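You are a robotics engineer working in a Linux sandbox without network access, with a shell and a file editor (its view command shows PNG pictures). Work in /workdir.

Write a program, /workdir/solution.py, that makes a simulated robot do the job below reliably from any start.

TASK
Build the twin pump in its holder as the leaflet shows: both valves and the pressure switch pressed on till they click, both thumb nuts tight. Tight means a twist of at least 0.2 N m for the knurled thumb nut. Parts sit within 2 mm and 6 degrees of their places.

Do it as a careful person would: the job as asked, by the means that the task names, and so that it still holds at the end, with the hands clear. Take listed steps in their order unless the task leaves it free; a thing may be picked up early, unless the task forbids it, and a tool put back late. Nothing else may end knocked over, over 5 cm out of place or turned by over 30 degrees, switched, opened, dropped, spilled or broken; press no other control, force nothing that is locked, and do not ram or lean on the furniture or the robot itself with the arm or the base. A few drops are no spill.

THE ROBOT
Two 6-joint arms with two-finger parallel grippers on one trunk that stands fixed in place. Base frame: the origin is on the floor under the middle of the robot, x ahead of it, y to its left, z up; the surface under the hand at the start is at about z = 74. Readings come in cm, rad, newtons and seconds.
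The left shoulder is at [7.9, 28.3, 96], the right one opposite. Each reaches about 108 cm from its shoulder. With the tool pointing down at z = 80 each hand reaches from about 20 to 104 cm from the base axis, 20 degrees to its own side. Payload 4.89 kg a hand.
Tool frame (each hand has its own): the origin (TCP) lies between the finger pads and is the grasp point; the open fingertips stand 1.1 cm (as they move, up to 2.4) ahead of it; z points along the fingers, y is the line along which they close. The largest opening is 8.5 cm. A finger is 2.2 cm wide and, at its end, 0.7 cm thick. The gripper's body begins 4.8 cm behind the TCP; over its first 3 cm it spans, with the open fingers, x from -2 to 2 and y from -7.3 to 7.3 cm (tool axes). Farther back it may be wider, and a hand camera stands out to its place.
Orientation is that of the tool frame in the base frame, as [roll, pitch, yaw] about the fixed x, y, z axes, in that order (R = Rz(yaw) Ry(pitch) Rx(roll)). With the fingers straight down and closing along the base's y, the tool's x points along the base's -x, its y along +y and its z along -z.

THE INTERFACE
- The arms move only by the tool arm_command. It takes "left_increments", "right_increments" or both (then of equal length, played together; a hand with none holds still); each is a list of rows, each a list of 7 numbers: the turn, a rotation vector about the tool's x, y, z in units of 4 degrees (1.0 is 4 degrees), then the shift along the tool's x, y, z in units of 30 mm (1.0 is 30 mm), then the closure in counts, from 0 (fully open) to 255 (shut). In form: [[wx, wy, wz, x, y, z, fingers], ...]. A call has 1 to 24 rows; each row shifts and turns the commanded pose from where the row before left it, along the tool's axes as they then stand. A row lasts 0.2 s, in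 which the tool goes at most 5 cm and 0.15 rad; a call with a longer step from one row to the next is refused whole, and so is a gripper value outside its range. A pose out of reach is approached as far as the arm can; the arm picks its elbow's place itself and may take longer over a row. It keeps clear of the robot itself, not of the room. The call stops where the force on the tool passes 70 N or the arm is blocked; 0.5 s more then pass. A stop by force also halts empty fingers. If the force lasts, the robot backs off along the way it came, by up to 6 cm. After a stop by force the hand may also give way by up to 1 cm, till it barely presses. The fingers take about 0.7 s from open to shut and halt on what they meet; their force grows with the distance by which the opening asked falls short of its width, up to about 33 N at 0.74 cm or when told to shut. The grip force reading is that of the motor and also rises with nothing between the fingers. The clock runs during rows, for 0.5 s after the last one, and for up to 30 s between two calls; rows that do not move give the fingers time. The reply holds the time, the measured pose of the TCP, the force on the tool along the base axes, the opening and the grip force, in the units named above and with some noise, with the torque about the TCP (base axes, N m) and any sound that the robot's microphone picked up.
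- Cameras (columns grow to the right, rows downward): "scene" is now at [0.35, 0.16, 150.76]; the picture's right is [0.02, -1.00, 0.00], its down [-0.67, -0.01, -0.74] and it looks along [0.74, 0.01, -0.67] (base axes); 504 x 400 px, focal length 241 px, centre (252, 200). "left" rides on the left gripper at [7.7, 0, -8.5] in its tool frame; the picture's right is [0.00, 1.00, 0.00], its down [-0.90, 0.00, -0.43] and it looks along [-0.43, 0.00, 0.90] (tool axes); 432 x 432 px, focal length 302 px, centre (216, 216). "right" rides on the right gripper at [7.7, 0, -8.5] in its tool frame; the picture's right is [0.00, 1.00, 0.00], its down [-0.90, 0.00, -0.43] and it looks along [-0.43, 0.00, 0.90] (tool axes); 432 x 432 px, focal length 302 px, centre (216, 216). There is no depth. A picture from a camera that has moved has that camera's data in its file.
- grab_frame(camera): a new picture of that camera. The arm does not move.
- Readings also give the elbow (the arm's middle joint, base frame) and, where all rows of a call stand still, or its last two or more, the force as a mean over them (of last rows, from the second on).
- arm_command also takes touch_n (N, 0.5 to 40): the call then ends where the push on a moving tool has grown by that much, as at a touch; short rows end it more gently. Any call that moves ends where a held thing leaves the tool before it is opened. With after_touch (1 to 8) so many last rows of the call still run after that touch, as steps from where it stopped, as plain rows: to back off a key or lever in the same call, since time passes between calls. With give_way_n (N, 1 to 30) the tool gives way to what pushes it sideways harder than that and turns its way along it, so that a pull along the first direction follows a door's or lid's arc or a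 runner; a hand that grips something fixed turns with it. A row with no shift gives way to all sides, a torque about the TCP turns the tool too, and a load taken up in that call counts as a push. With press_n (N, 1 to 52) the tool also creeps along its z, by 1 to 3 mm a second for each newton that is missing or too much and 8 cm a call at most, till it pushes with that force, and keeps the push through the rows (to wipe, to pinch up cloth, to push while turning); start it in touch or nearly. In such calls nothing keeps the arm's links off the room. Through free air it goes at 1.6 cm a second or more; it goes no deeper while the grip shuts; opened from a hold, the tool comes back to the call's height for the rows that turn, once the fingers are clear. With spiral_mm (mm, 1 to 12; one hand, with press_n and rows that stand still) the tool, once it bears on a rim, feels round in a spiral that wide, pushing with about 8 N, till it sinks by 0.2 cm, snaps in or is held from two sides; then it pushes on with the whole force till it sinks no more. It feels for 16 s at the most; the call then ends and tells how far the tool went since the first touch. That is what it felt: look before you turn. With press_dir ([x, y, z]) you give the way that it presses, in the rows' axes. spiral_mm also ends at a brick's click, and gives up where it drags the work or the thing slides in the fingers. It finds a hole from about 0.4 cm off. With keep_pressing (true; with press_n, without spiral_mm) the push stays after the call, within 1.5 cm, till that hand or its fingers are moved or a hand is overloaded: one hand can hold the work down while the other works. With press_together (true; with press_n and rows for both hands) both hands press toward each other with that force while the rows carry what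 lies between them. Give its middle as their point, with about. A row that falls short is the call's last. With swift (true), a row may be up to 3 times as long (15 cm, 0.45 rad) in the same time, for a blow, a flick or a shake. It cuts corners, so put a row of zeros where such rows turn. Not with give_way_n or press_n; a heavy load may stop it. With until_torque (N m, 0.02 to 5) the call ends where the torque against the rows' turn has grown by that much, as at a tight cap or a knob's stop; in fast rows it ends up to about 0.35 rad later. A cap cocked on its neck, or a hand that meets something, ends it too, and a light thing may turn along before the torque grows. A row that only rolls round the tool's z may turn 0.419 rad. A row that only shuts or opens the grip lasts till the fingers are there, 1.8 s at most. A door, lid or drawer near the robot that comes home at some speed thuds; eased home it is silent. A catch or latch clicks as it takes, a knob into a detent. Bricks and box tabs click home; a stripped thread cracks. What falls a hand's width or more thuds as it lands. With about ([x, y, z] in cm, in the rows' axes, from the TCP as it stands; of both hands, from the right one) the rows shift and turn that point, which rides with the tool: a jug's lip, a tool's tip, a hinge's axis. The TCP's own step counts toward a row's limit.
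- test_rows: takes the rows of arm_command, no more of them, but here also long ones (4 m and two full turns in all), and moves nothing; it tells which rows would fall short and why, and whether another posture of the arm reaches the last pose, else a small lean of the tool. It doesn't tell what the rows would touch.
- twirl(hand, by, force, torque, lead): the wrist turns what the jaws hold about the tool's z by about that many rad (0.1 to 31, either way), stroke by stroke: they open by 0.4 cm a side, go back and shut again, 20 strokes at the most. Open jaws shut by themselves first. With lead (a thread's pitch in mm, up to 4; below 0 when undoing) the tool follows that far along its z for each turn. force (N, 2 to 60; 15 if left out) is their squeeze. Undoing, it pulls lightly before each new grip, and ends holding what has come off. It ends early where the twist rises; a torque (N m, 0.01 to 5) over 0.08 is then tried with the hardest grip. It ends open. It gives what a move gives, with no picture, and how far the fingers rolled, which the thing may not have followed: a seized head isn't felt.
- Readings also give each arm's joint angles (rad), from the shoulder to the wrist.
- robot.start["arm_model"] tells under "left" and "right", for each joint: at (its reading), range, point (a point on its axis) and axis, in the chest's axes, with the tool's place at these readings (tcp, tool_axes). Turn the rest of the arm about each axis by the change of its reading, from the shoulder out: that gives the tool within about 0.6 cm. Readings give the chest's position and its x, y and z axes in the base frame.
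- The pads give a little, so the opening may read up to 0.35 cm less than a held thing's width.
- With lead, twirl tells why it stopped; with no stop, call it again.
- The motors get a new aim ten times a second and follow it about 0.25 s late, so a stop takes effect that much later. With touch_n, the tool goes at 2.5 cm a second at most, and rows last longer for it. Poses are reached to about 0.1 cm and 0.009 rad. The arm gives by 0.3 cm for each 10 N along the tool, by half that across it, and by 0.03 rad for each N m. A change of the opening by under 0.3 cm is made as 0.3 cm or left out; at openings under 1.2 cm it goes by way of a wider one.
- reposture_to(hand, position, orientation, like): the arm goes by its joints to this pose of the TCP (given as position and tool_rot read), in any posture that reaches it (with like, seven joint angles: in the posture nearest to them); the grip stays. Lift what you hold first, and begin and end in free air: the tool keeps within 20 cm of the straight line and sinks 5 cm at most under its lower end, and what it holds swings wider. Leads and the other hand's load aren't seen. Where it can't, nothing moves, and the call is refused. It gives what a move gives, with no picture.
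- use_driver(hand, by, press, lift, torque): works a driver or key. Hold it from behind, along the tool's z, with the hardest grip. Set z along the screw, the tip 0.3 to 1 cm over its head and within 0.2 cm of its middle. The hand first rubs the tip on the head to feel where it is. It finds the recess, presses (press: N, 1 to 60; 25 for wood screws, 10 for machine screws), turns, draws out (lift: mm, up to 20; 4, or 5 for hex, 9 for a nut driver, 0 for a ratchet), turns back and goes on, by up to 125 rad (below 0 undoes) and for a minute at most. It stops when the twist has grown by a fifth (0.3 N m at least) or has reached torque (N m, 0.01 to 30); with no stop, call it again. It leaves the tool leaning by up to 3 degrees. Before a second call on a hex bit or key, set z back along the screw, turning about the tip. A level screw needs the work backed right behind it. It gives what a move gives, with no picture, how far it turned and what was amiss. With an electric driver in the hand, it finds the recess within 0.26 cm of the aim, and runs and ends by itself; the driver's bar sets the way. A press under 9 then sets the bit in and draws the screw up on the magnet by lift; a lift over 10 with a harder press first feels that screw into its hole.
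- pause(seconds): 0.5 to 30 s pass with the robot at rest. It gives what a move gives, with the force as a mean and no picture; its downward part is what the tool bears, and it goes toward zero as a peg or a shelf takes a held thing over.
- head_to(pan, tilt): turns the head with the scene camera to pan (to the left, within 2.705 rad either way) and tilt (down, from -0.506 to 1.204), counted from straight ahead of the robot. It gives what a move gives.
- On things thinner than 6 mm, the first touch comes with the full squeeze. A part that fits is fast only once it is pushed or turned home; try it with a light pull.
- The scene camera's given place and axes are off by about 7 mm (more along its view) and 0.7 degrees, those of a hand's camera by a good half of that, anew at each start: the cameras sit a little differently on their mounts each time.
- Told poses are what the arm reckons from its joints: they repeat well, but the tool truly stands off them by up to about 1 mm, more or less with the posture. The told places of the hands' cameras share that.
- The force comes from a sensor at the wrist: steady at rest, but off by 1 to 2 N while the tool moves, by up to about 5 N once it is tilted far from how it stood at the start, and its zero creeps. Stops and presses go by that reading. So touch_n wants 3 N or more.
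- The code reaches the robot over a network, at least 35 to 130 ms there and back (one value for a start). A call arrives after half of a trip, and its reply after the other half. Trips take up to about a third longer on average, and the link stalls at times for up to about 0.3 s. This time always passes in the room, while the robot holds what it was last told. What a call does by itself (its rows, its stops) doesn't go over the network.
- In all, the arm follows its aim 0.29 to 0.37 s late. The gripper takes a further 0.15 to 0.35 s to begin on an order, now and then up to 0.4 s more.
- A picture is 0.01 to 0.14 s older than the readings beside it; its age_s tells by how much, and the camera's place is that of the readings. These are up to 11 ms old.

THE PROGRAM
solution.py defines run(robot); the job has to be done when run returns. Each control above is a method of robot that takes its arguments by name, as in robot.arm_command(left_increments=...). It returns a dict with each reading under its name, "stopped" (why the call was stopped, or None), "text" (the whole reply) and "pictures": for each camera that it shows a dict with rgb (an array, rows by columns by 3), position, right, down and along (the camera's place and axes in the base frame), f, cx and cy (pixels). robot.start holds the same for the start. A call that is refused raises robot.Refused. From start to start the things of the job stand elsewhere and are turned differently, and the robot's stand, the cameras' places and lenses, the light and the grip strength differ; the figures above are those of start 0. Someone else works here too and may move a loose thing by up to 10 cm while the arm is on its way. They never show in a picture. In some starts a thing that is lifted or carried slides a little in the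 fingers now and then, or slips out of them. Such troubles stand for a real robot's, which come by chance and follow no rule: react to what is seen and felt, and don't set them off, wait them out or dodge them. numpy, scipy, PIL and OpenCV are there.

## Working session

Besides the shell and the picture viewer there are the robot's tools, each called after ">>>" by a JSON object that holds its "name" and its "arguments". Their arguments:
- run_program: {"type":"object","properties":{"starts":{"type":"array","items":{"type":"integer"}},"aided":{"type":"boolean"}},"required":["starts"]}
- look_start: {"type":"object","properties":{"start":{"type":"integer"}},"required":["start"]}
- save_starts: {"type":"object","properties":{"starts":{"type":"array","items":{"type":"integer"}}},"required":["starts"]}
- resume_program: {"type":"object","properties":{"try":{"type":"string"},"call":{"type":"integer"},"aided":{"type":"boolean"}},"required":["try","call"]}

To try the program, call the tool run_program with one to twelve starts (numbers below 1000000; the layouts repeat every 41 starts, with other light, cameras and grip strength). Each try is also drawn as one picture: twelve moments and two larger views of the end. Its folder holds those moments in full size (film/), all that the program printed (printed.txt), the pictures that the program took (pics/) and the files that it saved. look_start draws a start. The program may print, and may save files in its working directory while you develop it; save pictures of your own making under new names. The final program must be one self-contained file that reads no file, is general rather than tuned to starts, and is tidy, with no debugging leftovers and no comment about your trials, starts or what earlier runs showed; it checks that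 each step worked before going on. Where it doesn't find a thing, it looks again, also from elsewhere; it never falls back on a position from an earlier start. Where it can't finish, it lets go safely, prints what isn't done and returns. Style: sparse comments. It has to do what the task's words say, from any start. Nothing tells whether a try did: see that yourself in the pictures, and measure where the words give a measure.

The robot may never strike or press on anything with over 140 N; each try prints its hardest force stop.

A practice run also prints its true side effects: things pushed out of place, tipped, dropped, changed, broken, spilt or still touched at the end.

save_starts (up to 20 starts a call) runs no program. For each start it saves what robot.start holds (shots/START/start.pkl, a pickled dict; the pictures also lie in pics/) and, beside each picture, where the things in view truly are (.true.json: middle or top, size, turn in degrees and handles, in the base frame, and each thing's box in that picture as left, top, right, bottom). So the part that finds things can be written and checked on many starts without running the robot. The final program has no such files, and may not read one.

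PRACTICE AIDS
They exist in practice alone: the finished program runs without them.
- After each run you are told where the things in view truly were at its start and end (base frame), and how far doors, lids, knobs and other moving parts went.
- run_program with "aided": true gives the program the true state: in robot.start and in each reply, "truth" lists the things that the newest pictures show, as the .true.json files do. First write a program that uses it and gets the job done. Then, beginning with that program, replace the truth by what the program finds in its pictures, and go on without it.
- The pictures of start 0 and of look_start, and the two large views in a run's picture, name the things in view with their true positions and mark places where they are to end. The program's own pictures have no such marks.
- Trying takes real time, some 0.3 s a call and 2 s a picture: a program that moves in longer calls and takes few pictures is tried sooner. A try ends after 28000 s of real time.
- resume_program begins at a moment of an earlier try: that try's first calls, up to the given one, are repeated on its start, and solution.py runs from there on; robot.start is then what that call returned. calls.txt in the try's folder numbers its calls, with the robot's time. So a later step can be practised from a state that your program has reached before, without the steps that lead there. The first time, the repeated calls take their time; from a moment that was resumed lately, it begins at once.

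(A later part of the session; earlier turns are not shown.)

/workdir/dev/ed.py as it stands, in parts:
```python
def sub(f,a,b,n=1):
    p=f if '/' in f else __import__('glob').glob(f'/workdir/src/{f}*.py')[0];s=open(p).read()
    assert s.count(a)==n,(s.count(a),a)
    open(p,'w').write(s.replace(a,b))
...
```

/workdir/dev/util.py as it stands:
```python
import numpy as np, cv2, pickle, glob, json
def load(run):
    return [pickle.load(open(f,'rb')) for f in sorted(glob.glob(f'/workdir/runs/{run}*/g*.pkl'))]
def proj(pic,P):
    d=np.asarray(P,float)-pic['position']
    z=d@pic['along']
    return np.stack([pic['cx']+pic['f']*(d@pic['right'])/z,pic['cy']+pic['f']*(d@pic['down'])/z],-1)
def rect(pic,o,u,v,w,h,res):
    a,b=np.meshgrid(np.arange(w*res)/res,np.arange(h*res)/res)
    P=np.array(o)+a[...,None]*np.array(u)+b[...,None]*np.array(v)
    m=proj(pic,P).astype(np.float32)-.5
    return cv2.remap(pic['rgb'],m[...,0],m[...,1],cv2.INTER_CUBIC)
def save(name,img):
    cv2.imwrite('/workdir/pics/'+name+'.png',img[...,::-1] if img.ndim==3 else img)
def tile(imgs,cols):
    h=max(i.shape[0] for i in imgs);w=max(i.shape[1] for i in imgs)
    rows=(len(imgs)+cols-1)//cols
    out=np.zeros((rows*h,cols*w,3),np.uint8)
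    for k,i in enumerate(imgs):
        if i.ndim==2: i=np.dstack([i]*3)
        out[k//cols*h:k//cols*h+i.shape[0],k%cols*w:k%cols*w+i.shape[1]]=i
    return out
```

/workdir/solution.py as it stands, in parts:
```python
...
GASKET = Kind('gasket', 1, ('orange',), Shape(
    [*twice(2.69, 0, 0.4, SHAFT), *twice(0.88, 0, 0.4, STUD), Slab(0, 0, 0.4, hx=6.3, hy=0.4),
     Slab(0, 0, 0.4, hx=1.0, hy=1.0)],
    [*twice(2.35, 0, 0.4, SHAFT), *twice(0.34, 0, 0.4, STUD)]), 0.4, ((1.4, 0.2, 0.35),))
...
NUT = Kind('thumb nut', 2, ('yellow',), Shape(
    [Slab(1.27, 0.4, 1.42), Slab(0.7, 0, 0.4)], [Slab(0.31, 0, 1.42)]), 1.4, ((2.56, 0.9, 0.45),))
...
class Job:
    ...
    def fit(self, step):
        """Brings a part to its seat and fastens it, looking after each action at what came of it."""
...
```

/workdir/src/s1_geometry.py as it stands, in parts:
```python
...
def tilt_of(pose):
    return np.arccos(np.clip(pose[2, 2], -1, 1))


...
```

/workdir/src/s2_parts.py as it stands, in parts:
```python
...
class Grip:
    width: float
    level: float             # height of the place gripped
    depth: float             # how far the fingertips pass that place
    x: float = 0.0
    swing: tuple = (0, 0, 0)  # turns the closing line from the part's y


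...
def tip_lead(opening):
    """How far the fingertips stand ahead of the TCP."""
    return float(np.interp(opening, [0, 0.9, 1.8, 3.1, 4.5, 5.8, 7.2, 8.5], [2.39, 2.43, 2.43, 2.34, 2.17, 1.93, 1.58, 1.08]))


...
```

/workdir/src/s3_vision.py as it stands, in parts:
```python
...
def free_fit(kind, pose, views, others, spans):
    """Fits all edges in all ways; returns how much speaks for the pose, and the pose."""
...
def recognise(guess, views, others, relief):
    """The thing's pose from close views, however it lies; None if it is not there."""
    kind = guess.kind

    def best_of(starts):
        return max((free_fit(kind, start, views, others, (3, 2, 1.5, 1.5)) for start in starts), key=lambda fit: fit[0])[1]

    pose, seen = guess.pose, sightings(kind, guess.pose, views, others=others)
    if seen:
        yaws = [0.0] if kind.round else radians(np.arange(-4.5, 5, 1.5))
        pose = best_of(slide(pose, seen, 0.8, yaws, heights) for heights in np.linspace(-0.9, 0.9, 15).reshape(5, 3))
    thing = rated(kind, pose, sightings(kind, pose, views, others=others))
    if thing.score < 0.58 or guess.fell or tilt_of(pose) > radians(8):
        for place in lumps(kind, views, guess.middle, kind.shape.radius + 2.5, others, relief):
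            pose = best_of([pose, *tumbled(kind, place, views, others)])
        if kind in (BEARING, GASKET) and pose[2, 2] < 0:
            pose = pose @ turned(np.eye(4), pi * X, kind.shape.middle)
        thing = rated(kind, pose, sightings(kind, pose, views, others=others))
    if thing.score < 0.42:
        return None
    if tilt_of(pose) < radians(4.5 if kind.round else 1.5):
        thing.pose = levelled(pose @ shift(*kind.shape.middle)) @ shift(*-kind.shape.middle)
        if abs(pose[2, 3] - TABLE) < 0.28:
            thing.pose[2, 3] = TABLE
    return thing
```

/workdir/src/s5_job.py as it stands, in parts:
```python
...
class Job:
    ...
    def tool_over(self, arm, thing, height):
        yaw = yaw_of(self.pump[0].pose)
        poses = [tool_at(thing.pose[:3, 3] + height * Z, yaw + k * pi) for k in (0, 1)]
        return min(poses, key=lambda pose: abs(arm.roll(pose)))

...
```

```bash
cd /workdir && sed -n 1,260p src/s5*.py
```

```text
# ---------------------------------------------------------------- grasps

@dataclass
class Grasp:
    cost: float
    arm: Arm
    pose: np.ndarray
    width: float
    opening: float
    square: bool  # whether the part can be fitted from this grasp


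def righting(hold):
    """How the tool must lean for a thing so held to be upright, and what share of that it can over the table."""
    x, y, z = hold[:3, 2]
    lean = np.arctan2(np.hypot(x, y), -z) * unit(np.array([y, -x, 0]))
    return lean, 1 / max(1, norm(lean[:2] / radians([45, 42 if lean[1] > 0 else 55])))


def grasp_options(thing, arms):
    kind = thing.kind
    spins = radians(np.arange(0, 360, 15)) if kind.round else (0, pi)
    leans = [0] if kind.round else radians([0, 6, -6, 12, -12, 18, -18])
    places = [(grip, thing.pose @ shift(x, 0, grip.level) @ turn(grip.swing)) for grip in kind.grips for x in {grip.x, -grip.x}]
    for (grip, place), spin, pitch, lean in product(places, spins, radians(np.arange(-180, 180, 6)), leans):
        base = place @ tool_at(0 * Z, spin, pitch) @ turn(lean * X)
        if base[2, 2] > -0.55 or abs(base[2, 1]) > (0.6 if pitch == 0 else 0.33):
            continue
        spare = grip is not kind.grips[0]
        crooked = spare or pitch != 0 or lean != 0
        needed, share = righting(inv(base) @ thing.pose)
        cost = 4.2 * crooked + spare + grip.x + (12 - 10 * share) * norm(needed) + 6 * abs(lean) + 2 * abs(base[2, 1])
        base = base @ shift(z=grip.depth - tip_lead(grip.width))
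        for arm in arms:
            if arm.joints(base)[3] > 85:
                continue
            effort = 0.15 * abs(arm.roll(base) + arm.side * 0.8) + 0.02 * arm.joints(base)[3] + 0.3 * (arm is not arms[0])
            effort += sum(3 * np.exp(-(norm(rotation_of(inv(miss) @ base)) / 0.5) ** 2) for miss in thing.misses)
            for offset, back in product((0, 0.35, -0.35, 0.7, -0.7), (0, 0.12, 0.24, -0.3)[:3 + crooked]):
                yield Grasp(cost + effort + 1.5 * abs(offset) + 4 * back, arm, base @ shift(offset, 0, -back),
                            grip.width, 0.0, not crooked)


def best_grasp(thing, arms, relief):
    """The least awkward grasp that is in reach and clear of everything; None if there is none."""
    best, local, shape = None, inv(thing.pose), thing.kind.shape
    for grasp in sorted(grasp_options(thing, arms), key=lambda g: g.cost):
        if best and grasp.cost >= best.cost:
            break
        pads, body = hand_points(round(grasp.width + 0.2, 1))
        if (relief.gap(apply(grasp.pose, pads), 0.1) < 0.07 or not grasp.arm.reaches(grasp.pose)
                or relief.gap(apply(grasp.pose, body), 0.5) < 0.3
                or shape.distance(apply(local @ grasp.pose, pads)).min() < 0.02
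                or shape.distance(apply(local @ grasp.pose, body)).min() < 0.25):
            continue
        blind = relief.blocks(thing.middle, apply(grasp.pose, CAMERA - 3 * Z))
        for extra, cost in ((1.6, 0.0), (1.0, 0.3), (0.5, 1.0)):
            pads, body = grasp.arm.bulk(grasp.pose, grasp.width + extra)
            if relief.gap(pads, 0.1) > 0.07 and relief.gap(body, 0.5) > 0.3:
                cramped = 1.0 * (relief.gap(pads, 0.5) < 0.07) + 1.0 * (relief.gap(body, 1.5) < 1)
                cost += grasp.cost + 1.5 * blind + cramped * (1 + 2 * len(thing.misses))
                if not best or cost < best.cost:
                    best = Grasp(cost, grasp.arm, grasp.pose, grasp.width, grasp.width + extra, grasp.square)
    return best


# ---------------------------------------------------------------- the job

class Job:
    def __init__(self, robot):
        self.robot = robot
        self.arms = [Arm(robot, 'left'), Arm(robot, 'right')]  # the one at work comes first
        self.ground = np.full((2, 2), TABLE + 15, np.float32)
        self.loose, self.pump = [], []
        self.close = []  # the views of the thing inspected last
        self.todo = list(STEPS)

    def others(self, thing=None):
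        held = [arm.load for arm in self.arms]
        return [t for t in self.pump + self.loose if t is not thing and t not in held]

    def relief(self, without=None, cell=0.1):
        return Relief(self.others(without), self.ground, cell)

    def park(self, arm):
        arm.travel(tool_at([45, 45 * arm.side, 100], 0), self.relief(cell=0.5))

    def go(self, arm, pose):
        if arm is not self.arms[0]:
            self.park(self.arms[0])
            self.arms.reverse()
        arm.travel(pose, self.relief(cell=0.5))

    def look(self, arm, pose):
        arm.opening = OPEN
        self.go(arm, pose)
        return arm.view()

    # ------------------------------------------------------------ finding

    def scan(self, yaw=0.0):
        """Pictures of the whole table."""
        views = []
        for arm in list(self.arms):
            columns = [45, 27, 9]
            for x, pitch in ((48, 0), (62, 0), (76, 0), (88, radians(15))):
                for y in columns:
                    pose = shift(x, y * arm.side, 96) @ turn(-pitch * Y) @ tool_at([0, 0, 0], yaw * arm.side)
                    views.append(self.look(arm, arm.within_reach(pose)))
                columns.reverse()
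        return views

    def survey(self):
        """Finds the holder, corrects both cameras on it and maps the table."""
        self.park(self.arms[1])
        for yaw in (0, -1, 1):
            views = self.scan(yaw)
            close = [] if self.pump else self.find_holder(views)
            if self.pump:
                self.loose += find_things(views + close, [75, 0], (42, 60), self.others())
                self.ground = ground_heights(views, self.others()) if close else self.ground
                if len(self.loose) == sum(kind.count for kind in KINDS):
                    return
        if not self.pump:
            raise Unfinished('the holder was not found')

    def find_holder(self, views):
        """Returns the close views taken of it, if it was found."""
        options = [standing(HOLDER, pose, views, span=1.5) for pose in blobs(HOLDER, views, [72, 0], (30, 45), TABLE, 3)]
        for holder in sorted((t for t in options if t.score > 0.15), key=lambda t: -t.score)[:2]:
            close = self.calibrate_on(holder)
            if close:
                self.pump = [holder]
                return close
        return []

    def calibrate_on(self, holder):
        views, places = [], {}
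        for arm in list(self.arms):
            poses = [looking_at(apply(holder.pose, 4 * Z), distance, radians(pitch), radians(yaw)) for distance, pitch, yaw in
                     ((25, 20, 0), (25, 35, 60), (24, 18, 125), (26, 40, 0), (25, 35, -60), (24, 18, -125))]
            own = [self.look(arm, pose) for pose in poses if arm.reaches(pose)]
            arm.mount[:] = np.eye(4)
            if len(own) < 3:
                return []
            holder.pose, score = calibrate(arm.mount, own, holder.pose)
            if score < 0.55:
                arm.mount[:] = np.eye(4)
                return []
            views, places[arm] = views + own, holder.pose[:3, 3]
        for arm in self.arms:
            arm.offset = holder.pose[:3, 3] - places[arm]
        return views

    def views_of(self, point, distance, count, without=None):
        """Pictures of a place from different sides, as far as reach and the things around allow."""
        relief, options = self.relief(without, 0.5), []
        solid = self.relief(cell=0.5)
        for arm, (far, pitch, cost), yaw in product(
                self.arms, ((0, 28, 0), (5, 28, 0.6), (3, 14, 0.8), (5, 42, 1.0), (10, 25, 1.4), (10, 52, 2)), radians(np.arange(0, 360, 20))):
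            pose = looking_at(point, distance + far, radians(pitch), yaw)
            if arm.reaches(pose) and solid.gap(np.vstack(arm.bulk(pose, OPEN)), 1.5) > 1.6:
                eye = apply(pose, CAMERA)
                effort = 0.15 * abs(arm.roll(pose) - arm.roll(arm.pose)) + 0.02 * norm((point - arm.shoulder)[:2])
                options.append((cost + 4 * relief.blocks(point, eye) + effort, arm, pose, unit(eye - point)))
        views, rays = [], []
        while options and len(views) < count:
            def price(option):
                alike = sum(max(0, 0.55 - norm(option[3] - ray)) for ray in rays)
                return option[0] + 8 * alike + (3 if views else 0.3) * (option[1] is not self.arms[0])
            _, arm, pose, ray = min(options, key=price)
            views.append(self.look(arm, pose))
            rays.append(ray)
        return views

    def inspect(self, thing):
        """Measures a thing closely; returns whether it is there."""
        self.close = self.views_of(thing.middle, 17 if thing.kind.round else 21, 3 if thing.fell else 2, thing)
        found = recognise(thing, self.close, self.others(thing), self.relief(thing)) if self.close else None
        if found:
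            thing.pose, thing.score, thing.fell = found.pose, found.score, False
        return bool(found)

    def remap(self, views, centre, span):
        """Finds the loose things of an area anew."""
        inside = [t for t in self.loose if (abs(t.middle - centre)[:2] < np.subtract(span, 2)).all()]
        gone = [t for t in inside if standing(t.kind, t.pose, views, self.others(t), 0.3).score < 0.25]
        self.loose = [t for t in self.loose if t not in gone]
        for thing in find_things(views, centre, span, self.others()):
            thing.fell = True
            self.loose.append(thing)

    def candidates(self, kind, last):
        """Where a part of this kind may be, the likeliest first, looking ever farther afield."""
        def known():
            near = last.middle if last else self.pump[0].middle
            return sorted((t for t in self.loose if t.kind is kind), key=lambda t: norm(t.middle - near))

        def search(views, centre, span):
            before = list(self.loose)
            self.remap(views, centre, span)
            yield from (t for t in known() if t not in before)
            for place in lumps(kind, views, centre, max(span), self.others(), self.relief(), 3):
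                self.loose.append(Thing(kind, shift(*place - kind.shape.middle), fell=True))
                yield self.loose[-1]

        first = [last] if last else known()[:1]
        yield from first
        for thing in first:
            centre = np.append(thing.middle[:2], TABLE + 1)
            yield from search(self.views_of(centre, 30, 3), centre, (18, 18))
        for yaw in (0, -1, 1):
            yield from search(self.scan(yaw), np.array([73, 0, TABLE]), (45, 62))
            yield from known()

    def locate(self, kind, last=None):
        if last and last.fell:
            points = apply(last.pose, kind.shape.skin)
            last.pose = shift(z=-self.relief(last).gap(points, 0.1)) @ last.pose
        for thing in self.candidates(kind, last):
            if self.inspect(thing):
                return thing
            self.loose.remove(thing)
        raise Unfinished(f'no {kind.name} was found')

    # ------------------------------------------------------------ handling

    def pick(self, thing):
        """Takes a thing up; returns whether it can be fitted from that grasp."""
        grasp = best_grasp(thing, self.arms, self.relief(thing))
        if not grasp:
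            self.clear_round(thing)
            raise Setback('there was no room to take it')
        arm, kind, goal = grasp.arm, thing.kind, grasp.pose
        arm.opening = grasp.opening
        self.go(arm, arm.within_reach(goal @ shift(z=-3)))
        seen = sightings(kind, thing.pose, [arm.view()], others=self.others(thing))
        if seen:
            now = rated(kind, refine(slide(thing.pose, seen, 0.2), seen), seen)
            if now.score < 0.25 or (now.score > 0.5 and norm(now.middle - thing.middle) > 0.35):
                thing.misses += (goal,)
                raise Setback('it is not where it was')
        blocked = arm.feel(goal, 8, 0.5) and norm((arm.pose - goal)[:3, 3]) > 0.25
        if not blocked:
            arm.grip(max(grasp.width - 1, 0.2))
        if blocked or not grasp.width - 0.45 < arm.width < max(grip.width for grip in kind.grips) + 0.45:
            thing.misses += (goal,)
            arm.grip(grasp.opening)
            arm.move(arm.aim @ shift(z=-3))
            raise Setback('the fingers met something' if blocked else 'the fingers missed it')
        arm.take(thing, goal)
        if arm.feel(shift(z=2) @ arm.aim, 14 if kind is MOTOR else 5, 0.5):
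            arm.feel(goal, 8)
            self.release(arm, 1.0).misses += (goal,)
            raise Setback('it is caught')
        thing.misses = ()
        return grasp.square and arm.width < grasp.width + 0.3
```

```bash
cd /workdir && sed -n 260,520p src/s5*.py; cat dev/hook.py; cat dev/mk
```

```text
    def clear_round(self, thing):
        """Moves the nearest loose part away from a thing."""
        def gap(other):
            return thing.kind.shape.distance(apply(inv(thing.pose) @ other.pose, other.kind.shape.skin)).min()

        for other in sorted((t for t in self.loose if t is not thing and t.kind.grips and gap(t) < 4), key=gap):
            if self.inspect(other) and best_grasp(other, self.arms, self.relief(other)):
                self.pick(other)
                self.set_down(self.arms[0])
                return

    def release(self, arm, extra):
        thing = arm.let_go()
        arm.grip(arm.width + extra)
        arm.move(arm.aim @ shift(z=-3), 1.0)
        return thing

    def resting_poses(self, arm, relief):
        """Tool poses that stand the held part on the table, the most upright and handiest first."""
        shape, here = arm.load.kind.shape, (arm.pose @ arm.hold)[:3, 3]
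        lean, share = righting(arm.hold)
        room = min(shape.radius, 4) + 2.5 + shape.radius * (share < 0.8)
        spots = np.array([(x, y * arm.side, TABLE) for x in range(48, 88, 2) for y in range(-12, 48, 2)], float)
        spots = spots[relief.over(spots, round(min(shape.radius, 4) + 2.5)) > -0.1]
        crowded = (relief.over(spots + 5 * Z, 12) < 0) | (relief.over(spots, round(room)) < -0.1)
        climbs = relief.over(np.linspace([*here[:2], TABLE], spots, 40) + 4 * Z, 0.5).min(0) < 0
        order = norm(spots - here, axis=1) + 30 * crowded + 25 * climbs
        order += 5 * np.maximum(norm((spots - arm.shoulder)[:, :2], axis=1) - 82, 0)
        for part in (1, 0.85, 0.7, 0.4, 0):
            lying = turn(inv(arm.hold)[:3, :3] @ lean * (1 - part * share))
            lying = shift(z=-apply(lying, shape.skin)[:, 2].min()) @ lying @ inv(arm.hold)
            pads, body = (apply(lying, points)[:, 2].min() for points in hand_points(round(arm.width + 1.5, 1)))
            for spot in spots[np.argsort(order)] if pads > -0.6 and body > 0.3 else ():
                poses = [shift(*spot - min(pads, 0) * Z) @ turn(yaw * Z) @ lying for yaw in radians(np.arange(0, 360, 20))]
                yield from sorted(filter(arm.reaches, poses), key=lambda pose: abs(arm.roll(pose) - arm.roll(arm.pose)))

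    def set_down(self, arm):
        relief = self.relief(cell=0.5)
        for pose in self.resting_poses(arm, relief):
            if (relief.gap(arm.bulk(pose, arm.width + 1.5)[1], 1.5) > 0.2
                    and relief.gap(apply(pose @ arm.hold, arm.load.kind.shape.skin), 2.5) > -0.1):
                self.go(arm, shift(z=1.7) @ pose)
                arm.feel(shift(z=-0.03) @ pose, 4)
                self.release(arm, 1.5).fell = tilt_of(pose @ arm.hold) > 0.1
                return
        raise Unfinished('there is no room to put a part down')

    # ------------------------------------------------------------ fitting

    def seat(self, step, views=()):
        """The pose at which the part is home; with views, as they show its guide."""
        nominal, rise = apply(self.pump[0].pose, [step.place, 0, step.height]), 0
        guide = min((t for t in self.pump if t.kind is step.guide), key=lambda t: norm((t.middle - nominal)[:2]))
        kind, along = guide.kind, yaw_of(self.pump[0].pose)
        spot = np.array([0 if kind.round else step.place * np.sign(np.cos(yaw_of(guide.pose) - along)), 0, kind.face])
        seen = [Sighting(view, kind.shape, guide.pose, self.others(guide)) for view in views]
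        seen = [s for s in seen if len(s.near(spot, max(step.kind.shape.radius + 0.5, 2.5 * kind.round)).points) > 25]
        if len(seen) > 1:
            pose = slide(guide.pose, seen, 0.3, heights=(-0.1, 0, 0.1))
            pose = refine(pose, seen, PARALLEL if step.kind.round else UPRIGHT)
            if edge_score(pose, seen) > 0.35 and abs(pose - guide.pose)[2, 3] < 0.3:
                rise, guide.pose = (pose - guide.pose)[2, 3], levelled(pose, guide.pose[2, 3])
        along += 0 if kind.round else wrap(yaw_of(guide.pose) - along, pi)
        return shift(*apply(guide.pose, spot)[:2], nominal[2] + rise) @ turn(along * Z)

    def measure_seat(self, step):
        if step.guide is not HOLDER:
            self.seat(step, self.views_of(apply(self.seat(step), Z), 17 if step.kind.round else 21, 2))

    def seated(self, thing, step, proud, leeway):
        """Whether the thing is in its seat, where it may yet stand proud by so much."""
        if norm((self.seat(step) - thing.pose)[:3, 3]) > 1.5:
            return False
        error = inv(self.seat(step, self.close)) @ thing.pose
        return (norm(error[:2, 3]) < leeway + (0.17 if step.kind in (WOBBLE, DIAPHRAGM, PLATE) else 0.25)
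                and -0.35 - leeway < error[2, 3] < proud + leeway + 0.25 and tilt_of(error) < radians(5) + leeway / 4)

    def tool_for(self, arm, step, seat):
        """The tool pose at which the held part is home, with the hand between the studs."""
        want = yaw_of(seat) + pi / 2 * (step.kind is GASKET)
        want = min((want, want + pi), key=lambda yaw: abs(arm.roll(tool_at(seat[:3, 3], yaw))))
        spin = wrap(want - yaw_and_lean(seat @ inv(arm.hold))[0])
        return seat @ turn((spin if step.kind.round else pi * round(spin / pi)) * Z) @ inv(arm.hold)

    def line_up(self, arm, step, seat):
        """Brings the part over its seat, after a look at its hold from beside the pump."""
        over = shift(z=step.entry + 1.7) @ self.tool_for(arm, step, seat)
        poses = [over @ shift(*aside) for aside in ([(5, 0), (-7, 0)] if step.kind is GASKET else [(0, 6.5), (0, -6.5)])]
        self.go(arm, min(poses, key=lambda p: norm((p - arm.pose)[:3, 3]) + 100 * (not arm.reaches(p))))
        arm.check_hold()
        self.go(arm, shift(z=step.entry + 0.45) @ self.tool_for(arm, step, seat))

    def lower(self, arm, step, seat):
        """Lowers the part by feel; returns whether it got into its seat."""
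        def left():
            return (arm.pose @ arm.hold - seat)[2, 3] - step.short

        def sink(*forces):
            for force in forces:
                if left() > 0.15:
                    arm.feel(shift(z=-left() - 0.4) @ arm.aim, force)

        sink(*(4, 7) if step.kind.round else (4, 8, 12))
        if step.kind is VALVE:
            return left() < 0.6
        if left() > 0.2 and step.kind.round:
            found = 'sank' in arm.press(8, spiral_mm=3)
            sink(4)
            if found and left() < 0.4:
                return True
        if left() > 0.2:
            arm.check_hold()
        return left() < 0.3

    def insert(self, arm, step):
        """Puts the held part into its seat; returns whether it clicked there."""
        seat, arm.clicked = self.seat(step), False
        self.line_up(arm, step, seat)
        for nudge in [(0, 0)] + [(0.13, 0), (-0.13, 0), (0, 0.13), (0, -0.13)] * (not step.kind.round):
            over = shift(z=step.entry + 0.45) @ self.tool_for(arm, step, seat) @ shift(*nudge)
            if any(nudge):
                arm.rise(over[2, 3] - arm.pose[2, 3])
            arm.correct(over, 0.055)
            if self.lower(arm, step, seat):
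                arm.click((20, 30) if step.kind is VALVE else ())
                self.release(arm, 0.9).pose = shift(z=step.short * (step.kind is NUT)) @ seat
                return arm.clicked and step.kind is not NUT
        arm.rise(step.entry + 1)
        self.set_down(arm)
        self.measure_seat(step)
        raise Setback('it does not go in')

    def tool_over(self, arm, thing, height):
        yaw = yaw_of(self.pump[0].pose)
        poses = [tool_at(thing.pose[:3, 3] + height * Z, yaw + k * pi) for k in (0, 1)]
        return min(poses, key=lambda pose: abs(arm.roll(pose)))

    def click_home(self, arm, thing):
        """Presses on the thing with shut fingertips; returns whether it clicked."""
        top, arm.clicked = self.tool_over(arm, thing, thing.kind.shape.top + tip_lead(0)), False
        arm.grip(0)
        self.go(arm, shift(z=1.7) @ top)
        arm.feel(shift(z=-0.4) @ top, 4)
        arm.click((25, 38, 52))
        arm.rise(3)
        return arm.clicked

    def tighten(self, arm, nut):
        """Runs the nut down; returns whether it got tight."""
        width, level, depth = NUT.grips[0]
        grip = self.tool_over(arm, nut, level - depth + tip_lead(width))
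        arm.opening = width + 1.2
        self.go(arm, shift(z=2.5) @ grip)
        arm.feel(grip, 8, 0.5)
        for _ in range(4):
            arm.read(self.robot.twirl(hand=arm.hand, by=31, lead=1.0, torque=0.3))
            arm.aim = arm.pose
            if arm.stopped:
                break
        tight = 'rose to the torque' in arm.stopped
        nut.pose = shift(z=max((arm.pose - grip)[2, 3], -0.6)) @ nut.pose
        arm.grip(width + 1.2)
        arm.rise(3)
        return tight

    def fit(self, step):
        """Brings a part to its seat and fastens it, looking after each action at what came of it."""
        fasten = {VALVE: self.click_home, SWITCH: self.click_home, NUT: self.tighten}.get(step.kind)
        thing, fast, pressed = None, False, False
        self.measure_seat(step)
        for attempt in range(16):
            try:
                self.free_hands()
                thing = self.locate(step.kind, thing if thing in self.loose else None)
                slack = fasten and not fast
                home = self.seated(thing, step, step.short if slack else 0, 0.015 * attempt)
                if home and not slack:
                    self.loose.remove(thing)
                    self.pump.append(Thing(step.kind, levelled(thing.pose, TABLE + step.height)))
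                    return
                if home and not pressed:
                    fast, pressed = fasten(self.arms[0], thing), step.kind is not NUT
                elif not fast and self.pick(thing):
                    fast, pressed = self.insert(self.arms[0], step), False
            except Setback as setback:
                print(f'{step.kind.name}: {setback}; trying again')
        raise Unfinished(f'the {step.kind.name} would not go home')

    def free_hands(self):
        if self.arms[0].load:
            self.set_down(self.arms[0])

    def walled_in(self, thing):
        """Whether a part lies where the growing pump will leave no room to take it."""
        holder = self.pump[0].pose
        gap = HOLDER.shape.distance(apply(inv(holder) @ thing.pose, thing.kind.shape.skin)).min()
        if gap > 4 or thing.kind in (BOARD, MOTOR):
            return False
        built = [Thing(s.kind, holder @ shift(s.place, 0, s.height)) for s in STEPS]
        earlier = built[:[t.kind for t in built].index(thing.kind) + thing.kind.count - 1]
        grasp = best_grasp(thing, self.arms, Relief(self.others(thing) + earlier, self.ground))
        return not (grasp and grasp.square)

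    def make_room(self):
        for thing in [t for t in self.loose if self.walled_in(t)]:
            for _ in range(6):
                try:
                    self.free_hands()
                    thing = self.locate(thing.kind, thing if thing in self.loose else None)
                    if not self.walled_in(thing):
                        break
                    self.pick(thing)
                except Setback as setback:
                    print(f'{thing.kind.name}: {setback}; trying again')

    def build(self):
        self.survey()
        self.make_room()
        while self.todo:
            self.fit(self.todo[0])
            self.todo.pop(0)

    def stand_clear(self):
        arm = self.arms[0]
        for _ in range(3):
            with suppress(Unfinished, Setback, self.robot.Refused):
                self.free_hands()
                arm.opening = OPEN
                self.park(arm)
                return


def run(robot):
    job = Job(robot)
    try:
        job.build()
        print('The pump is built.')
    except (Unfinished, Setback, robot.Refused) as trouble:
        print(f'Stopped: {trouble}. Not done: ' + ', '.join(step.kind.name for step in job.todo))
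    job.stand_clear()


# ======== development hook
import builtins,pickle,time,traceback,sys
np.set_printoptions(precision=2,suppress=True,linewidth=200)
_LOG=open('log.txt','w');_S=dict(t=0,n=0,calls=0,truth=None)
def log(*a): builtins.print(f"{_S['t']:.0f}#{_S['calls']}",*a,file=_LOG,flush=True)
def print(*a):
    log('PRINT',*a)
    if 'trying again' not in a[0]: builtins.print(a[0][:90])
def ps(T): return f"{T[:3,3]} y{np.degrees(yaw_of(T)):.1f} t{np.degrees(tilt_of(T)):.1f}"
def ts(T):
    y,l=yaw_and_lean(T);return f"{T[:3,3]} y{np.degrees(wrap(y)):.1f} l{np.degrees(l[:2]).round(1)}"
def hs(H): return f"{H[:3,3]} up{np.degrees(H[:2,2]).round(1)} y{np.degrees(wrap(yaw_of(H),pi/2)):.1f}"
def tru(kind,p):
    key={'motor unit':'motor unit','pump head':'pump head','thumb nut':'nut'}.get(kind.name,kind.name)
    c=[t for t in _S['truth'] or [] if key in t['name']]
    if not c: return ''
    t=min(c,key=lambda t:norm(np.array(t['centre'][:2])-p[:2]))
    return f"TRUE {t['centre'][:2]} {t['foot_top_z'][0]} y{t['yaw']:.0f} t{t['tilt']}"
def wrapm(cls,name,after=None,before=None):
    f=getattr(cls,name) if cls else globals()[name]
    def g(*a,**k):
        if before: before(*a,**k)
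        r=f(*a,**k)
        if after: after(r,*a,**k)
        return r
    setattr(cls,name,g) if cls else globals().__setitem__(name,g)
def _read(r,s,rep):
    _S['t']=rep['clock'];_S['calls']+=rep is not s.robot.start
    if (s.stopped and 'changed by as much' not in s.stopped) or rep.get('heard'): log('   !',s.hand,s.stopped[:230],rep.get('heard') or '',rep.get('fingers rolled',''),ts(s.pose),s.width,s.force)
    _S['rep']=rep
    if 'strokes' in rep or 'spiral' in rep['text']: builtins.print(_S['t'],rep['text'],file=open('texts.txt','a'))
wrapm(Arm,'read',_read)
def _view(s):
    rep=s.robot.grab_frame(camera=s.hand);pic=rep['pictures'][s.hand];_S['truth']=rep.get('truth');_S['calls']+=1
    v=View(pic,s.pose,s.width,s.mount);v.n=_S['n'];_S['n']+=1
    f=sys._getframe(1);tag=f.f_code.co_name if f.f_code.co_name!='look' else f.f_back.f_code.co_name
    J=_S['job'];tl=lambda L:[(t.kind.name,t.pose,t.fell) for t in L]
    pickle.dump(dict(pic=dict(pic,rgb=cv2.imencode('.png',pic['rgb'])[1]),tool=s.pose,w=s.width,mount=s.mount,cam=s.hand,tag=tag,truth=_S['truth'],pump=tl(J.pump),loose=tl(J.loose),load=s.load and s.load.kind.name,hold=s.hold),open(f'v{v.n:03d}.pkl','wb'))
    return v
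Arm.view=_view
wrapm(Job,'__init__',lambda r,s,robot:_S.update(job=s))
wrapm(None,'calibrate',lambda r,m,v,h:log('calibrated',ps(r[0]),round(r[1],2),m[:3,3],np.degrees(rotation_of(m))))
def _surv(r,s):
    np.save('ground.npy',s.ground);log('MAP',len(s.loose),'; '.join(f'{t.kind.name} {t.pose[:2,3].round()} {t.score:.2f}' for t in s.loose if t.score<.55),'MISSING',[k.name for k in KINDS if sum(t.kind is k for t in s.loose)<k.count])
wrapm(Job,'survey',_surv)
wrapm(Job,'fit',before=lambda s,st:log('==',st.kind.name,st.place))
wrapm(None,'recognise',lambda r,g,V,*a:log(' seen',[v.n for v in V],g.kind.name,'fell'*bool(g.fell),r and f'{ps(r.pose)} s{r.score:.2f}',tru(g.kind,(r or g).middle)))
wrapm(None,'find_things',lambda r,V,c,sp,k:len(k)>1 and log(' found',V[0].n,V[-1].n,'; '.join(f'{t.kind.name} {t.pose[:2,3].round()} {t.score:.2f}' for t in r)))
wrapm(None,'best_grasp',lambda g,t,*a:log(' grasp',t.kind.name,g and f'{g.arm.hand} c{g.cost:.1f} {ts(g.pose)} open{g.opening:.1f} {"square" if g.square else "CROOKED"}'))
wrapm(Arm,'take',lambda r,a,t,g:log(' held',_S['n']-1,hs(a.hold),'w',a.width))
wrapm(Arm,'check_hold',lambda r,a:log(' hover',_S['n']-1,'SLID '+hs(a.hold) if a.hold is not _S['h0'] else '','world',ps(a.pose@a.hold),tru(a.load.kind,a.pose[:3,3])),lambda a:_S.update(h0=a.hold))
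wrapm(Job,'seat',lambda r,*a:_S.update(seat=r))
wrapm(Job,'measure_seat',lambda r,s,st:log(' seat',_S['n']-2,ps(_S['seat']),'moved',(_S['seat']-_S['seat0'])[:3,3]),lambda s,st:_S.update(seat0=s.seat(st)))
wrapm(Job,'lower',lambda r,s,a,st,h:log(' lower','ok' if r else 'STUCK',(a.pose@a.hold-h)[:3,3],'F',a.force))
wrapm(Job,'seated',lambda r,s,t,st,*l:t.pose[2,3]>74.5 and norm((s.pump[0].pose-t.pose)[:2,3])<8 and log(' SEATED' if r else ' NOT SEATED',ps(inv(_S['seat'])@t.pose)))
wrapm(Arm,'press',lambda r,s,f,**k:log(' SPIRAL' if k else ' press',f,s.pose[:3,3],(s.pose-_S['p0'])[:3,3],s.force),lambda s,f,**k:_S.update(p0=s.pose))
wrapm(Arm,'feel',lambda r,s,g,f,st=.25:r and st==.5 and log(' TOUCH',(s.pose-g)[:3,3],s.force,_S['rep'][s.hand+'_torque'],s.stopped[30:200]))
wrapm(Job,'set_down',lambda r,s,a:log(' set down',ts(a.pose)))
_run=run
def run(robot):
    t=time.process_time()
    try: (globals().get('experiment') or _run)(robot)
    except Exception: log(traceback.format_exc());builtins.print('CRASH')
    log('END cpu',round(time.process_time()-t))
#!/bin/bash
cd /workdir; cat src/s[0-9]*.py dev/hook.py $@ > solution.py
```

```bash
cd /workdir/dev && cat ed.py && cat t5.py && cat t8.py && cat lib.py && grep -n "grips\[0\]\|PITCH_RANGE" ../src/*.py
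```

```text
def sub(f,a,b,n=1):
    p=f if '/' in f else __import__('glob').glob(f'/workdir/src/{f}*.py')[0];s=open(p).read()
    assert s.count(a)==n,(s.count(a),a)
    open(p,'w').write(s.replace(a,b))
def between(f,a,b,new):
    p=f if '/' in f else __import__('glob').glob(f'/workdir/src/{f}*.py')[0];s=open(p).read()
    assert s.count(a)==1,(s.count(a),a)
    i=s.index(a);j=s.index(b,i+1) if b else len(s)
    open(p,'w').write(s[:i]+new+s[j:])
from lib import *
M=pickle.load(open('mounts018.pkl','rb'));out=[]
class Rb: start=pickle.load(open('/workdir/shots/0/start.pkl','rb'))
arms=[Arm(Rb,'left'),Arm(Rb,'right')]
for s in map(int,sys.argv[1:]):
    V,m=oldviews(f'018_start{s}',M[s]);t0=time.time()
    h=max([standing(HOLDER,p,V,span=1.5) for p in blobs(HOLDER,V,[75,0],(45,64),TABLE,3)],key=lambda t:t.score)
    T=find_things(V,[75,0],(42,60),[h]);G=ground_heights(V[:24],T+[h]);print(s,len(T),round(time.time()-t0))
    R=Relief(T+[h],G,.2);out.append(cv2.applyColorMap((np.sqrt((R.map-74).clip(0,27)/27)*255).astype('uint8')[::-1,::-1],cv2.COLORMAP_TURBO)[...,::-1])
    for t in T:
        if t.kind is BOARD: continue
        t0=time.time();g=best_grasp(t,arms,Relief([x for x in T+[h] if x is not t],G))
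        if not g or g.cost>2.5: print('  ',t.kind.name,t.pose[:3,3],round(t.score,2),g and (g.arm.hand,round(g.cost,1),np.degrees(yaw_and_lean(g.pose)[0]).round(),np.degrees(yaw_and_lean(g.pose)[1]).round(),(inv(g.pose)@t.pose)[:3,3],g.opening),round(time.time()-t0,1))
save('t',tile(out,3))
# recognise benchmark: caches all inspections of the given runs; prints those that disagree with the truth
from lib import *
from lib import _nv
from multiprocessing import Pool
cv2.setNumThreads(1)
def one(run):
  rng=np.random.default_rng(0);out=[];n=0;G=np.load(rundir(run)+'/ground.npy')
  for ns,rest in events(run,'seen'):
    k=next(k for k in KINDS if rest.strip().startswith(k.name))
    if 'None' in rest or 'TRUE' not in rest or (ONLY and not any(o in k.name for o in ONLY)): continue
    p=np.array(re.search(r'\[(.*?)\]',rest)[1].split(),float);V=[newview(run,n) for n in ns];t=truth_of(V[-1],k,p+k.shape.middle)
    T=shift(*t['centre'][:2],t['foot_top_z'][0])@turn(radians(t['yaw'])*Z)
    if t['tilt']>2 or norm((T[:3,3]-p)[:2])>1: continue
    oth=[x for x in V[0].pump+V[0].loose if not(x.kind is k and norm((x.pose-T)[:2,3])<2)]
    e=.15 if T[2,3]>76 else .5
    t0=time.time();r=recognise(Thing(k,shift(*rng.uniform(-e,e,3)*[1,1,.3])@T@turn(rng.uniform(-.1,.1)*e*Z),fell=FELL),V,oth,Relief(oth,G));n+=1
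    if not r or norm((r.pose-T)[:2,3])>.17 or abs((r.pose-T)[2,3])>.2 or tilt_of(r.pose)>0.01 or r.score<.55: out.append(f'{run} {ns} {k.name} {T[2,3]} '+(f'{(r.pose-T)[:3,3].round(2)} t{np.degrees(tilt_of(r.pose)):.0f} s{r.score:.2f}' if r else 'None'))
  return out,n
FELL='fell' in sys.argv;ONLY=[a[2:] for a in sys.argv if a[:2]=='k=']
runs=[d.split('/')[-1] for a in sys.argv[1:] for d in sorted(glob.glob(f'/workdir/runs/{a}*')) if '021_start7' not in d]
R=Pool(2).map(one,runs,1)
for o,n in R: o and print(*o,sep='\n')
print(sum(n for _,n in R))
import glob,pickle,time,sys
for _f in sorted(glob.glob('/workdir/src/s[0-9]*.py')): exec(compile(open(_f).read(),_f,'exec'))
from util import save,tile
np.set_printoptions(precision=3,suppress=True,linewidth=170)
NAMES={'motor':MOTOR,'drive hub':HUB,'bearing':BEARING,'wobble':WOBBLE,'housing':HOUSING,'diaphragm':DIAPHRAGM,'valve plate':PLATE,'umbrella':VALVE,'gasket':GASKET,'pump head':HEAD,'nut':NUT,'switch':SWITCH,'board':BOARD}
def kind_of(n):
    return next((k for s,k in NAMES.items() if s in n),None)
def oldviews(run,mounts=None):
    mounts=mounts or {'left':np.eye(4),'right':np.eye(4)};V=[]
    for f in sorted(glob.glob(f'/workdir/runs/{run}/g*.pkl')):
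        d=pickle.load(open(f,'rb'));T=np.eye(4);T[:3,:3]=d['R'];T[:3,3]=d['p']
        v=View(d['pic'],T,d['w'],mounts[d['cam']]);v.tag=d['tag'];v.cam=d['cam'];v.truth=d['truth'];V.append(v)
    return V,mounts
def truths(V):
    out={}
    for v in V:
        for t in v.truth or []: out[(t['name'],round(t['centre'][0]),round(t['centre'][1]))]=t
    return list(out.values())
def draw(v,items=(),z=2,crop=None,at=None,gam=.7,mask=False):
    im=cv2.resize(v.rgb,None,fx=z,fy=z,interpolation=cv2.INTER_CUBIC);im=(255*(im/255.)**gam).astype(np.uint8)
    if mask:
        c,_=cv2.findContours(cv2.resize(v.clear,None,fx=z,fy=z),cv2.RETR_LIST,cv2.CHAIN_APPROX_NONE);cv2.drawContours(im,c,-1,(255,255,0),1)
    U=None
    for P in items:
        U=(v.project(P)+.5)*z
        for u in U.astype(int):
            if 0<=u[0]<im.shape[1]-1 and 0<=u[1]<im.shape[0]-1: im[u[1]:u[1]+1+(z>2),u[0]:u[0]+1+(z>2)]=(255,0,255)
    if crop:
        c=((v.project(at)+.5)*z if at is not None else (U.min(0)+U.max(0))/2).astype(int);x0=np.clip(c[0]-crop//2,0,im.shape[1]-crop);y0=np.clip(c[1]-crop//2,0,im.shape[0]-crop);im=im[y0:y0+crop,x0:x0+crop]
    return np.ascontiguousarray(im)
def label(im,s):
    cv2.putText(im,s,(3,14),0,.45,(255,255,255),1);return im
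KN={k.name:k for k in KINDS+(HOLDER,)}
def rundir(run): return glob.glob(f'/workdir/runs/{run}')[0]
def newview(run,n):
    d=pickle.load(open(f'{rundir(run)}/v{n:03d}.pkl','rb'));pic=dict(d['pic'],rgb=cv2.imdecode(d['pic']['rgb'],1))
    v=View(pic,d['tool'],d['w'],d['mount']);v.n=n
    for k in('tag','cam','truth','hold'): setattr(v,k,d[k])
    v.load=KN.get(d['load']);v.pump=[Thing(KN[a],p,fell=f) for a,p,f in d['pump']];v.loose=[Thing(KN[a],p,fell=f) for a,p,f in d['loose']]
    return v
def edges_of(t,v,whole=False): return apply(t.pose,t.kind.shape.edges(apply(inv(t.pose),v.eye))[0])
import re
TN={'thumb nut':'nut'}
def truth_of(v,kind,p):
    c=[t for t in v.truth or [] if TN.get(kind.name,kind.name) in t['name']]
    return min(c,key=lambda t:norm(np.array(t['centre'])-p)) if c else None
def events(run,word):
    for l in open(rundir(run)+'/log.txt'):
        m=re.match(r'\S+\s+'+word+r' (\[[\d, ]*\]|\d+)(.*)',l)
        if m: yield eval(m[1]),m[2]

_nv=newview
@lru_cache(None)
def recal(run):
    V=[_nv(run,n) for n in range(36)];M={'left':np.eye(4),'right':np.eye(4)};O={}
    for v in V: v.mount=M[v.cam]
    h=max([standing(HOLDER,p,V[:24],span=1.5) for p in blobs(HOLDER,V[:24],[72,0],(30,45),TABLE,3)],key=lambda t:t.score)
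    for cam in ('right','left'):
        h.pose,s=calibrate(M[cam],[v for v in V[24:] if v.cam==cam and v.tag not in('scan','views_of')],h.pose);p=h.pose[:3,3]
        O[cam]=np.append(p[:2]-[round((p[0]-4.5)/5)*5+4.5,round(p[1]/5)*5],0)
    return M,O
def newview(run,n):
    v=_nv(run,n)
    if int(run[:3])<22 and not run.endswith('t7'):
        M,O=recal(run);v.mount=M[v.cam];v.told=shift(*-O[v.cam])@v.told;v.tool=shift(*-O[v.cam])@v.tool
    return v
../src/s5_job.py:31:        spare = grip is not kind.grips[0]
../src/s5_job.py:410:        width, level, depth = NUT.grips[0]
```

```bash
cd /workdir/dev && cat > /tmp/e1.py <<'EOF'
from ed import *
sub('s5',"""        width, level, depth = NUT.grips[0]
        grip = self.tool_over(arm, nut, level - depth + tip_lead(width))
        arm.opening = width + 1.2
""","""        rim = NUT.grips[0]
        grip = self.tool_over(arm, nut, rim.level - rim.depth + tip_lead(rim.width))
        arm.opening = rim.width + 1.2
""")
sub('s5',"arm.grip(width + 1.2)","arm.grip(rim.width + 1.2)")
sub('s2',"""    level: float             # height of the place gripped
    depth: float             # how far the fingertips pass that place
    x: float = 0.0
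""","""    level: float              # height of the place gripped
    depth: float              # how far the fingertips pass that place
    x: float = 0.0
""")
sub('s3',"""    def best_of(starts):
        return max((free_fit(kind, start, views, others, (3, 2, 1.5, 1.5)) for start in starts), key=lambda fit: fit[0])[1]
""","""    def belief(fit):
        support, change = fit[0], inv(guess.pose) @ fit[1]
        return support - 0.2 * abs(support) * min(abs(change[2, 3]) + tilt_of(change), 1) * (not guess.fell)

    def best_of(starts):
        return max((free_fit(kind, start, views, others, (3, 2, 1.5, 1.5)) for start in starts), key=belief)[1]
""")
sub('s3',"radians(4.5 if kind.round else 1.5)","radians(4.5 if kind.round else 3 if kind is GASKET else 1.5)")
EOF
PYTHONPATH=. python3 /tmp/e1.py && time python3 t8.py 021
```

```text
021_start18 [74, 75] motor unit 74.0 [-0.04 -0.02  0.  ] t0 s0.50
021_start6 [176, 177] diaphragm 83.8 [-0.08 -0.    0.16] t0 s0.52
021_start6 [195, 196] valve plate 74.0 [-0.04 -0.01  0.  ] t0 s0.54
021_start9 [118, 119] diaphragm 83.8 [-0.04  0.01  0.27] t0 s0.61
327
real	2m7.811s
user	3m50.855s
sys	0m9.555s
```

```bash
cd /workdir/dev && (timeout 280 python3 t5.py 3 5 15 18 > /tmp/a.txt 2>&1 & timeout 280 python3 t5.py 19 23 27 6 > /tmp/b.txt 2>&1; wait); cat /tmp/a.txt /tmp/b.txt
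```

```text
3 20 14
   umbrella valve [103.081 -32.476  74.   ] 0.75 ('right', np.float64(7.2), np.float64(30.0), array([ -0., -18.,   0.]), array([0.334, 0.   , 3.197]), 2.8) 0.4
   valve plate [90.239  2.651 74.   ] 0.75 ('left', np.float64(4.8), np.float64(-57.0), array([-0., -6.,  0.]), array([ 0.105, -0.   ,  2.505]), 6.15) 0.6
5 20 14
   valve plate [88.562 -1.035 74.   ] 0.73 ('right', np.float64(3.0), np.float64(54.0), array([ 0., -0.,  0.]), array([-0.7  , -0.   ,  2.811]), 6.15) 0.6
   bearing [92.976  7.734 74.   ] 0.69 ('left', np.float64(6.5), np.float64(-60.0), array([ 0., -6.,  0.]), array([0.047, 0.   , 2.645]), 4.16) 0.3
15 20 14
   thumb nut [98.724 25.719 74.   ] 0.8 ('left', np.float64(7.3), np.float64(210.0), array([ 0., 12.,  0.]), array([-0.887,  0.   ,  2.508]), 4.16) 0.4
   thumb nut [102.489 -28.373  74.   ] 0.75 ('right', np.float64(7.2), np.float64(60.0), array([ -0., -36.,  -0.]), array([1.229, 0.   , 2.355]), 4.16) 0.2
18 20 13
   motor unit [99.581 29.429 74.   ] 0.36 ('left', np.float64(6.0), np.float64(-6.0), array([ 0., -6.,  0.]), array([-0.057,  0.   ,  7.007]), 6.800000000000001) 0.5
   thumb nut [69.516 -7.869 74.   ] 0.67 ('left', np.float64(3.6), np.float64(1.0), array([-0.,  0.,  0.]), array([ 0.   , -0.   ,  3.067]), 4.16) 0.4
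   valve plate [97.125  7.995 74.   ] 0.65 ('left', np.float64(5.2), np.float64(-45.0), array([ -0., -18.,   0.]), array([0.309, 0.   , 2.462]), 6.15) 0.4
   valve plate [96.631 -0.758 74.   ] 0.64 ('left', np.float64(6.0), np.float64(-45.0), array([ -0., -24.,  -0.]), array([0.757, 0.   , 2.424]), 6.15) 0.4
   drive hub [ 79.079 -10.69   74.   ] 0.63 ('right', np.float64(8.8), np.float64(-0.0), array([0., 6., 0.]), array([ 0.643, -0.   ,  2.733]), 3.6) 0.7
19 20 15
   wobble plate [94.101  9.767 74.   ] 0.76 ('left', np.float64(6.1), np.float64(-30.0), array([-0., -6., -0.]), array([0.073, 0.   , 2.582]), 5.15) 0.3
   thumb nut [64.681 -4.907 74.   ] 0.47 ('left', np.float64(4.0), np.float64(1.0), array([-0., -0.,  0.]), array([-0.35 , -0.   ,  3.067]), 4.16) 0.4
23 20 14
   gasket [106.667 -17.403  75.7  ] 0.74 ('right', np.float64(7.5), np.float64(5.0), array([  0., -42.,   0.]), array([ 0.834, -0.   ,  1.929]), 3.0) 0.1
   umbrella valve [94.574 -7.215 74.   ] 0.65 ('right', np.float64(7.0), np.float64(60.0), array([ -0., -12.,   0.]), array([0.225, 0.   , 3.226]), 2.8) 0.6
   drive hub [90.926  2.595 74.   ] 0.61 ('left', np.float64(6.0), np.float64(-60.0), array([ 0., -6., -0.]), array([ 0.057, -0.   ,  2.613]), 3.6) 0.3
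   umbrella valve [73.481  8.768 74.   ] 0.39 ('left', np.float64(2.8), np.float64(270.0), array([0., 0., 0.]), array([-0.35,  0.  ,  3.37]), 2.8) 0.7
27 19 13
   gasket [ 97.725 -34.081  75.7  ] 0.76 ('right', np.float64(5.2), np.float64(-10.0), array([ 0., -6., -0.]), array([0.021, 0.   , 1.979]), 3.0) 0.2
   pressure switch [ 96.52  -13.436  74.   ] 0.8 ('right', np.float64(5.3), np.float64(44.0), array([ -0., -12.,   0.]), array([ 0.27 , -0.   ,  2.832]), 4.4) 0.2
   umbrella valve [ 79.996 -11.957  74.   ] 0.76 ('left', np.float64(2.8), np.float64(-0.0), array([0., 0., 0.]), array([0.  , 0.  , 3.13]), 2.8) 0.7
   drive hub [85.665  9.022 74.   ] 0.71 ('left', np.float64(2.6), np.float64(255.0), array([0., 0., 0.]), array([0.   , 0.   , 2.616]), 3.6) 0.4
   umbrella valve [ 74.696 -19.09   74.   ] 0.5 ('right', np.float64(2.6), np.float64(90.0), array([ 0., -0., -0.]), array([-0.  ,  0.  ,  3.37]), 2.8) 0.6
6 19 13
```

```bash
cd /workdir && dev/mk && cp -r src bak/src023 && python3 -c "import solution" && rm -f log.txt
```

```text
(no output)
```

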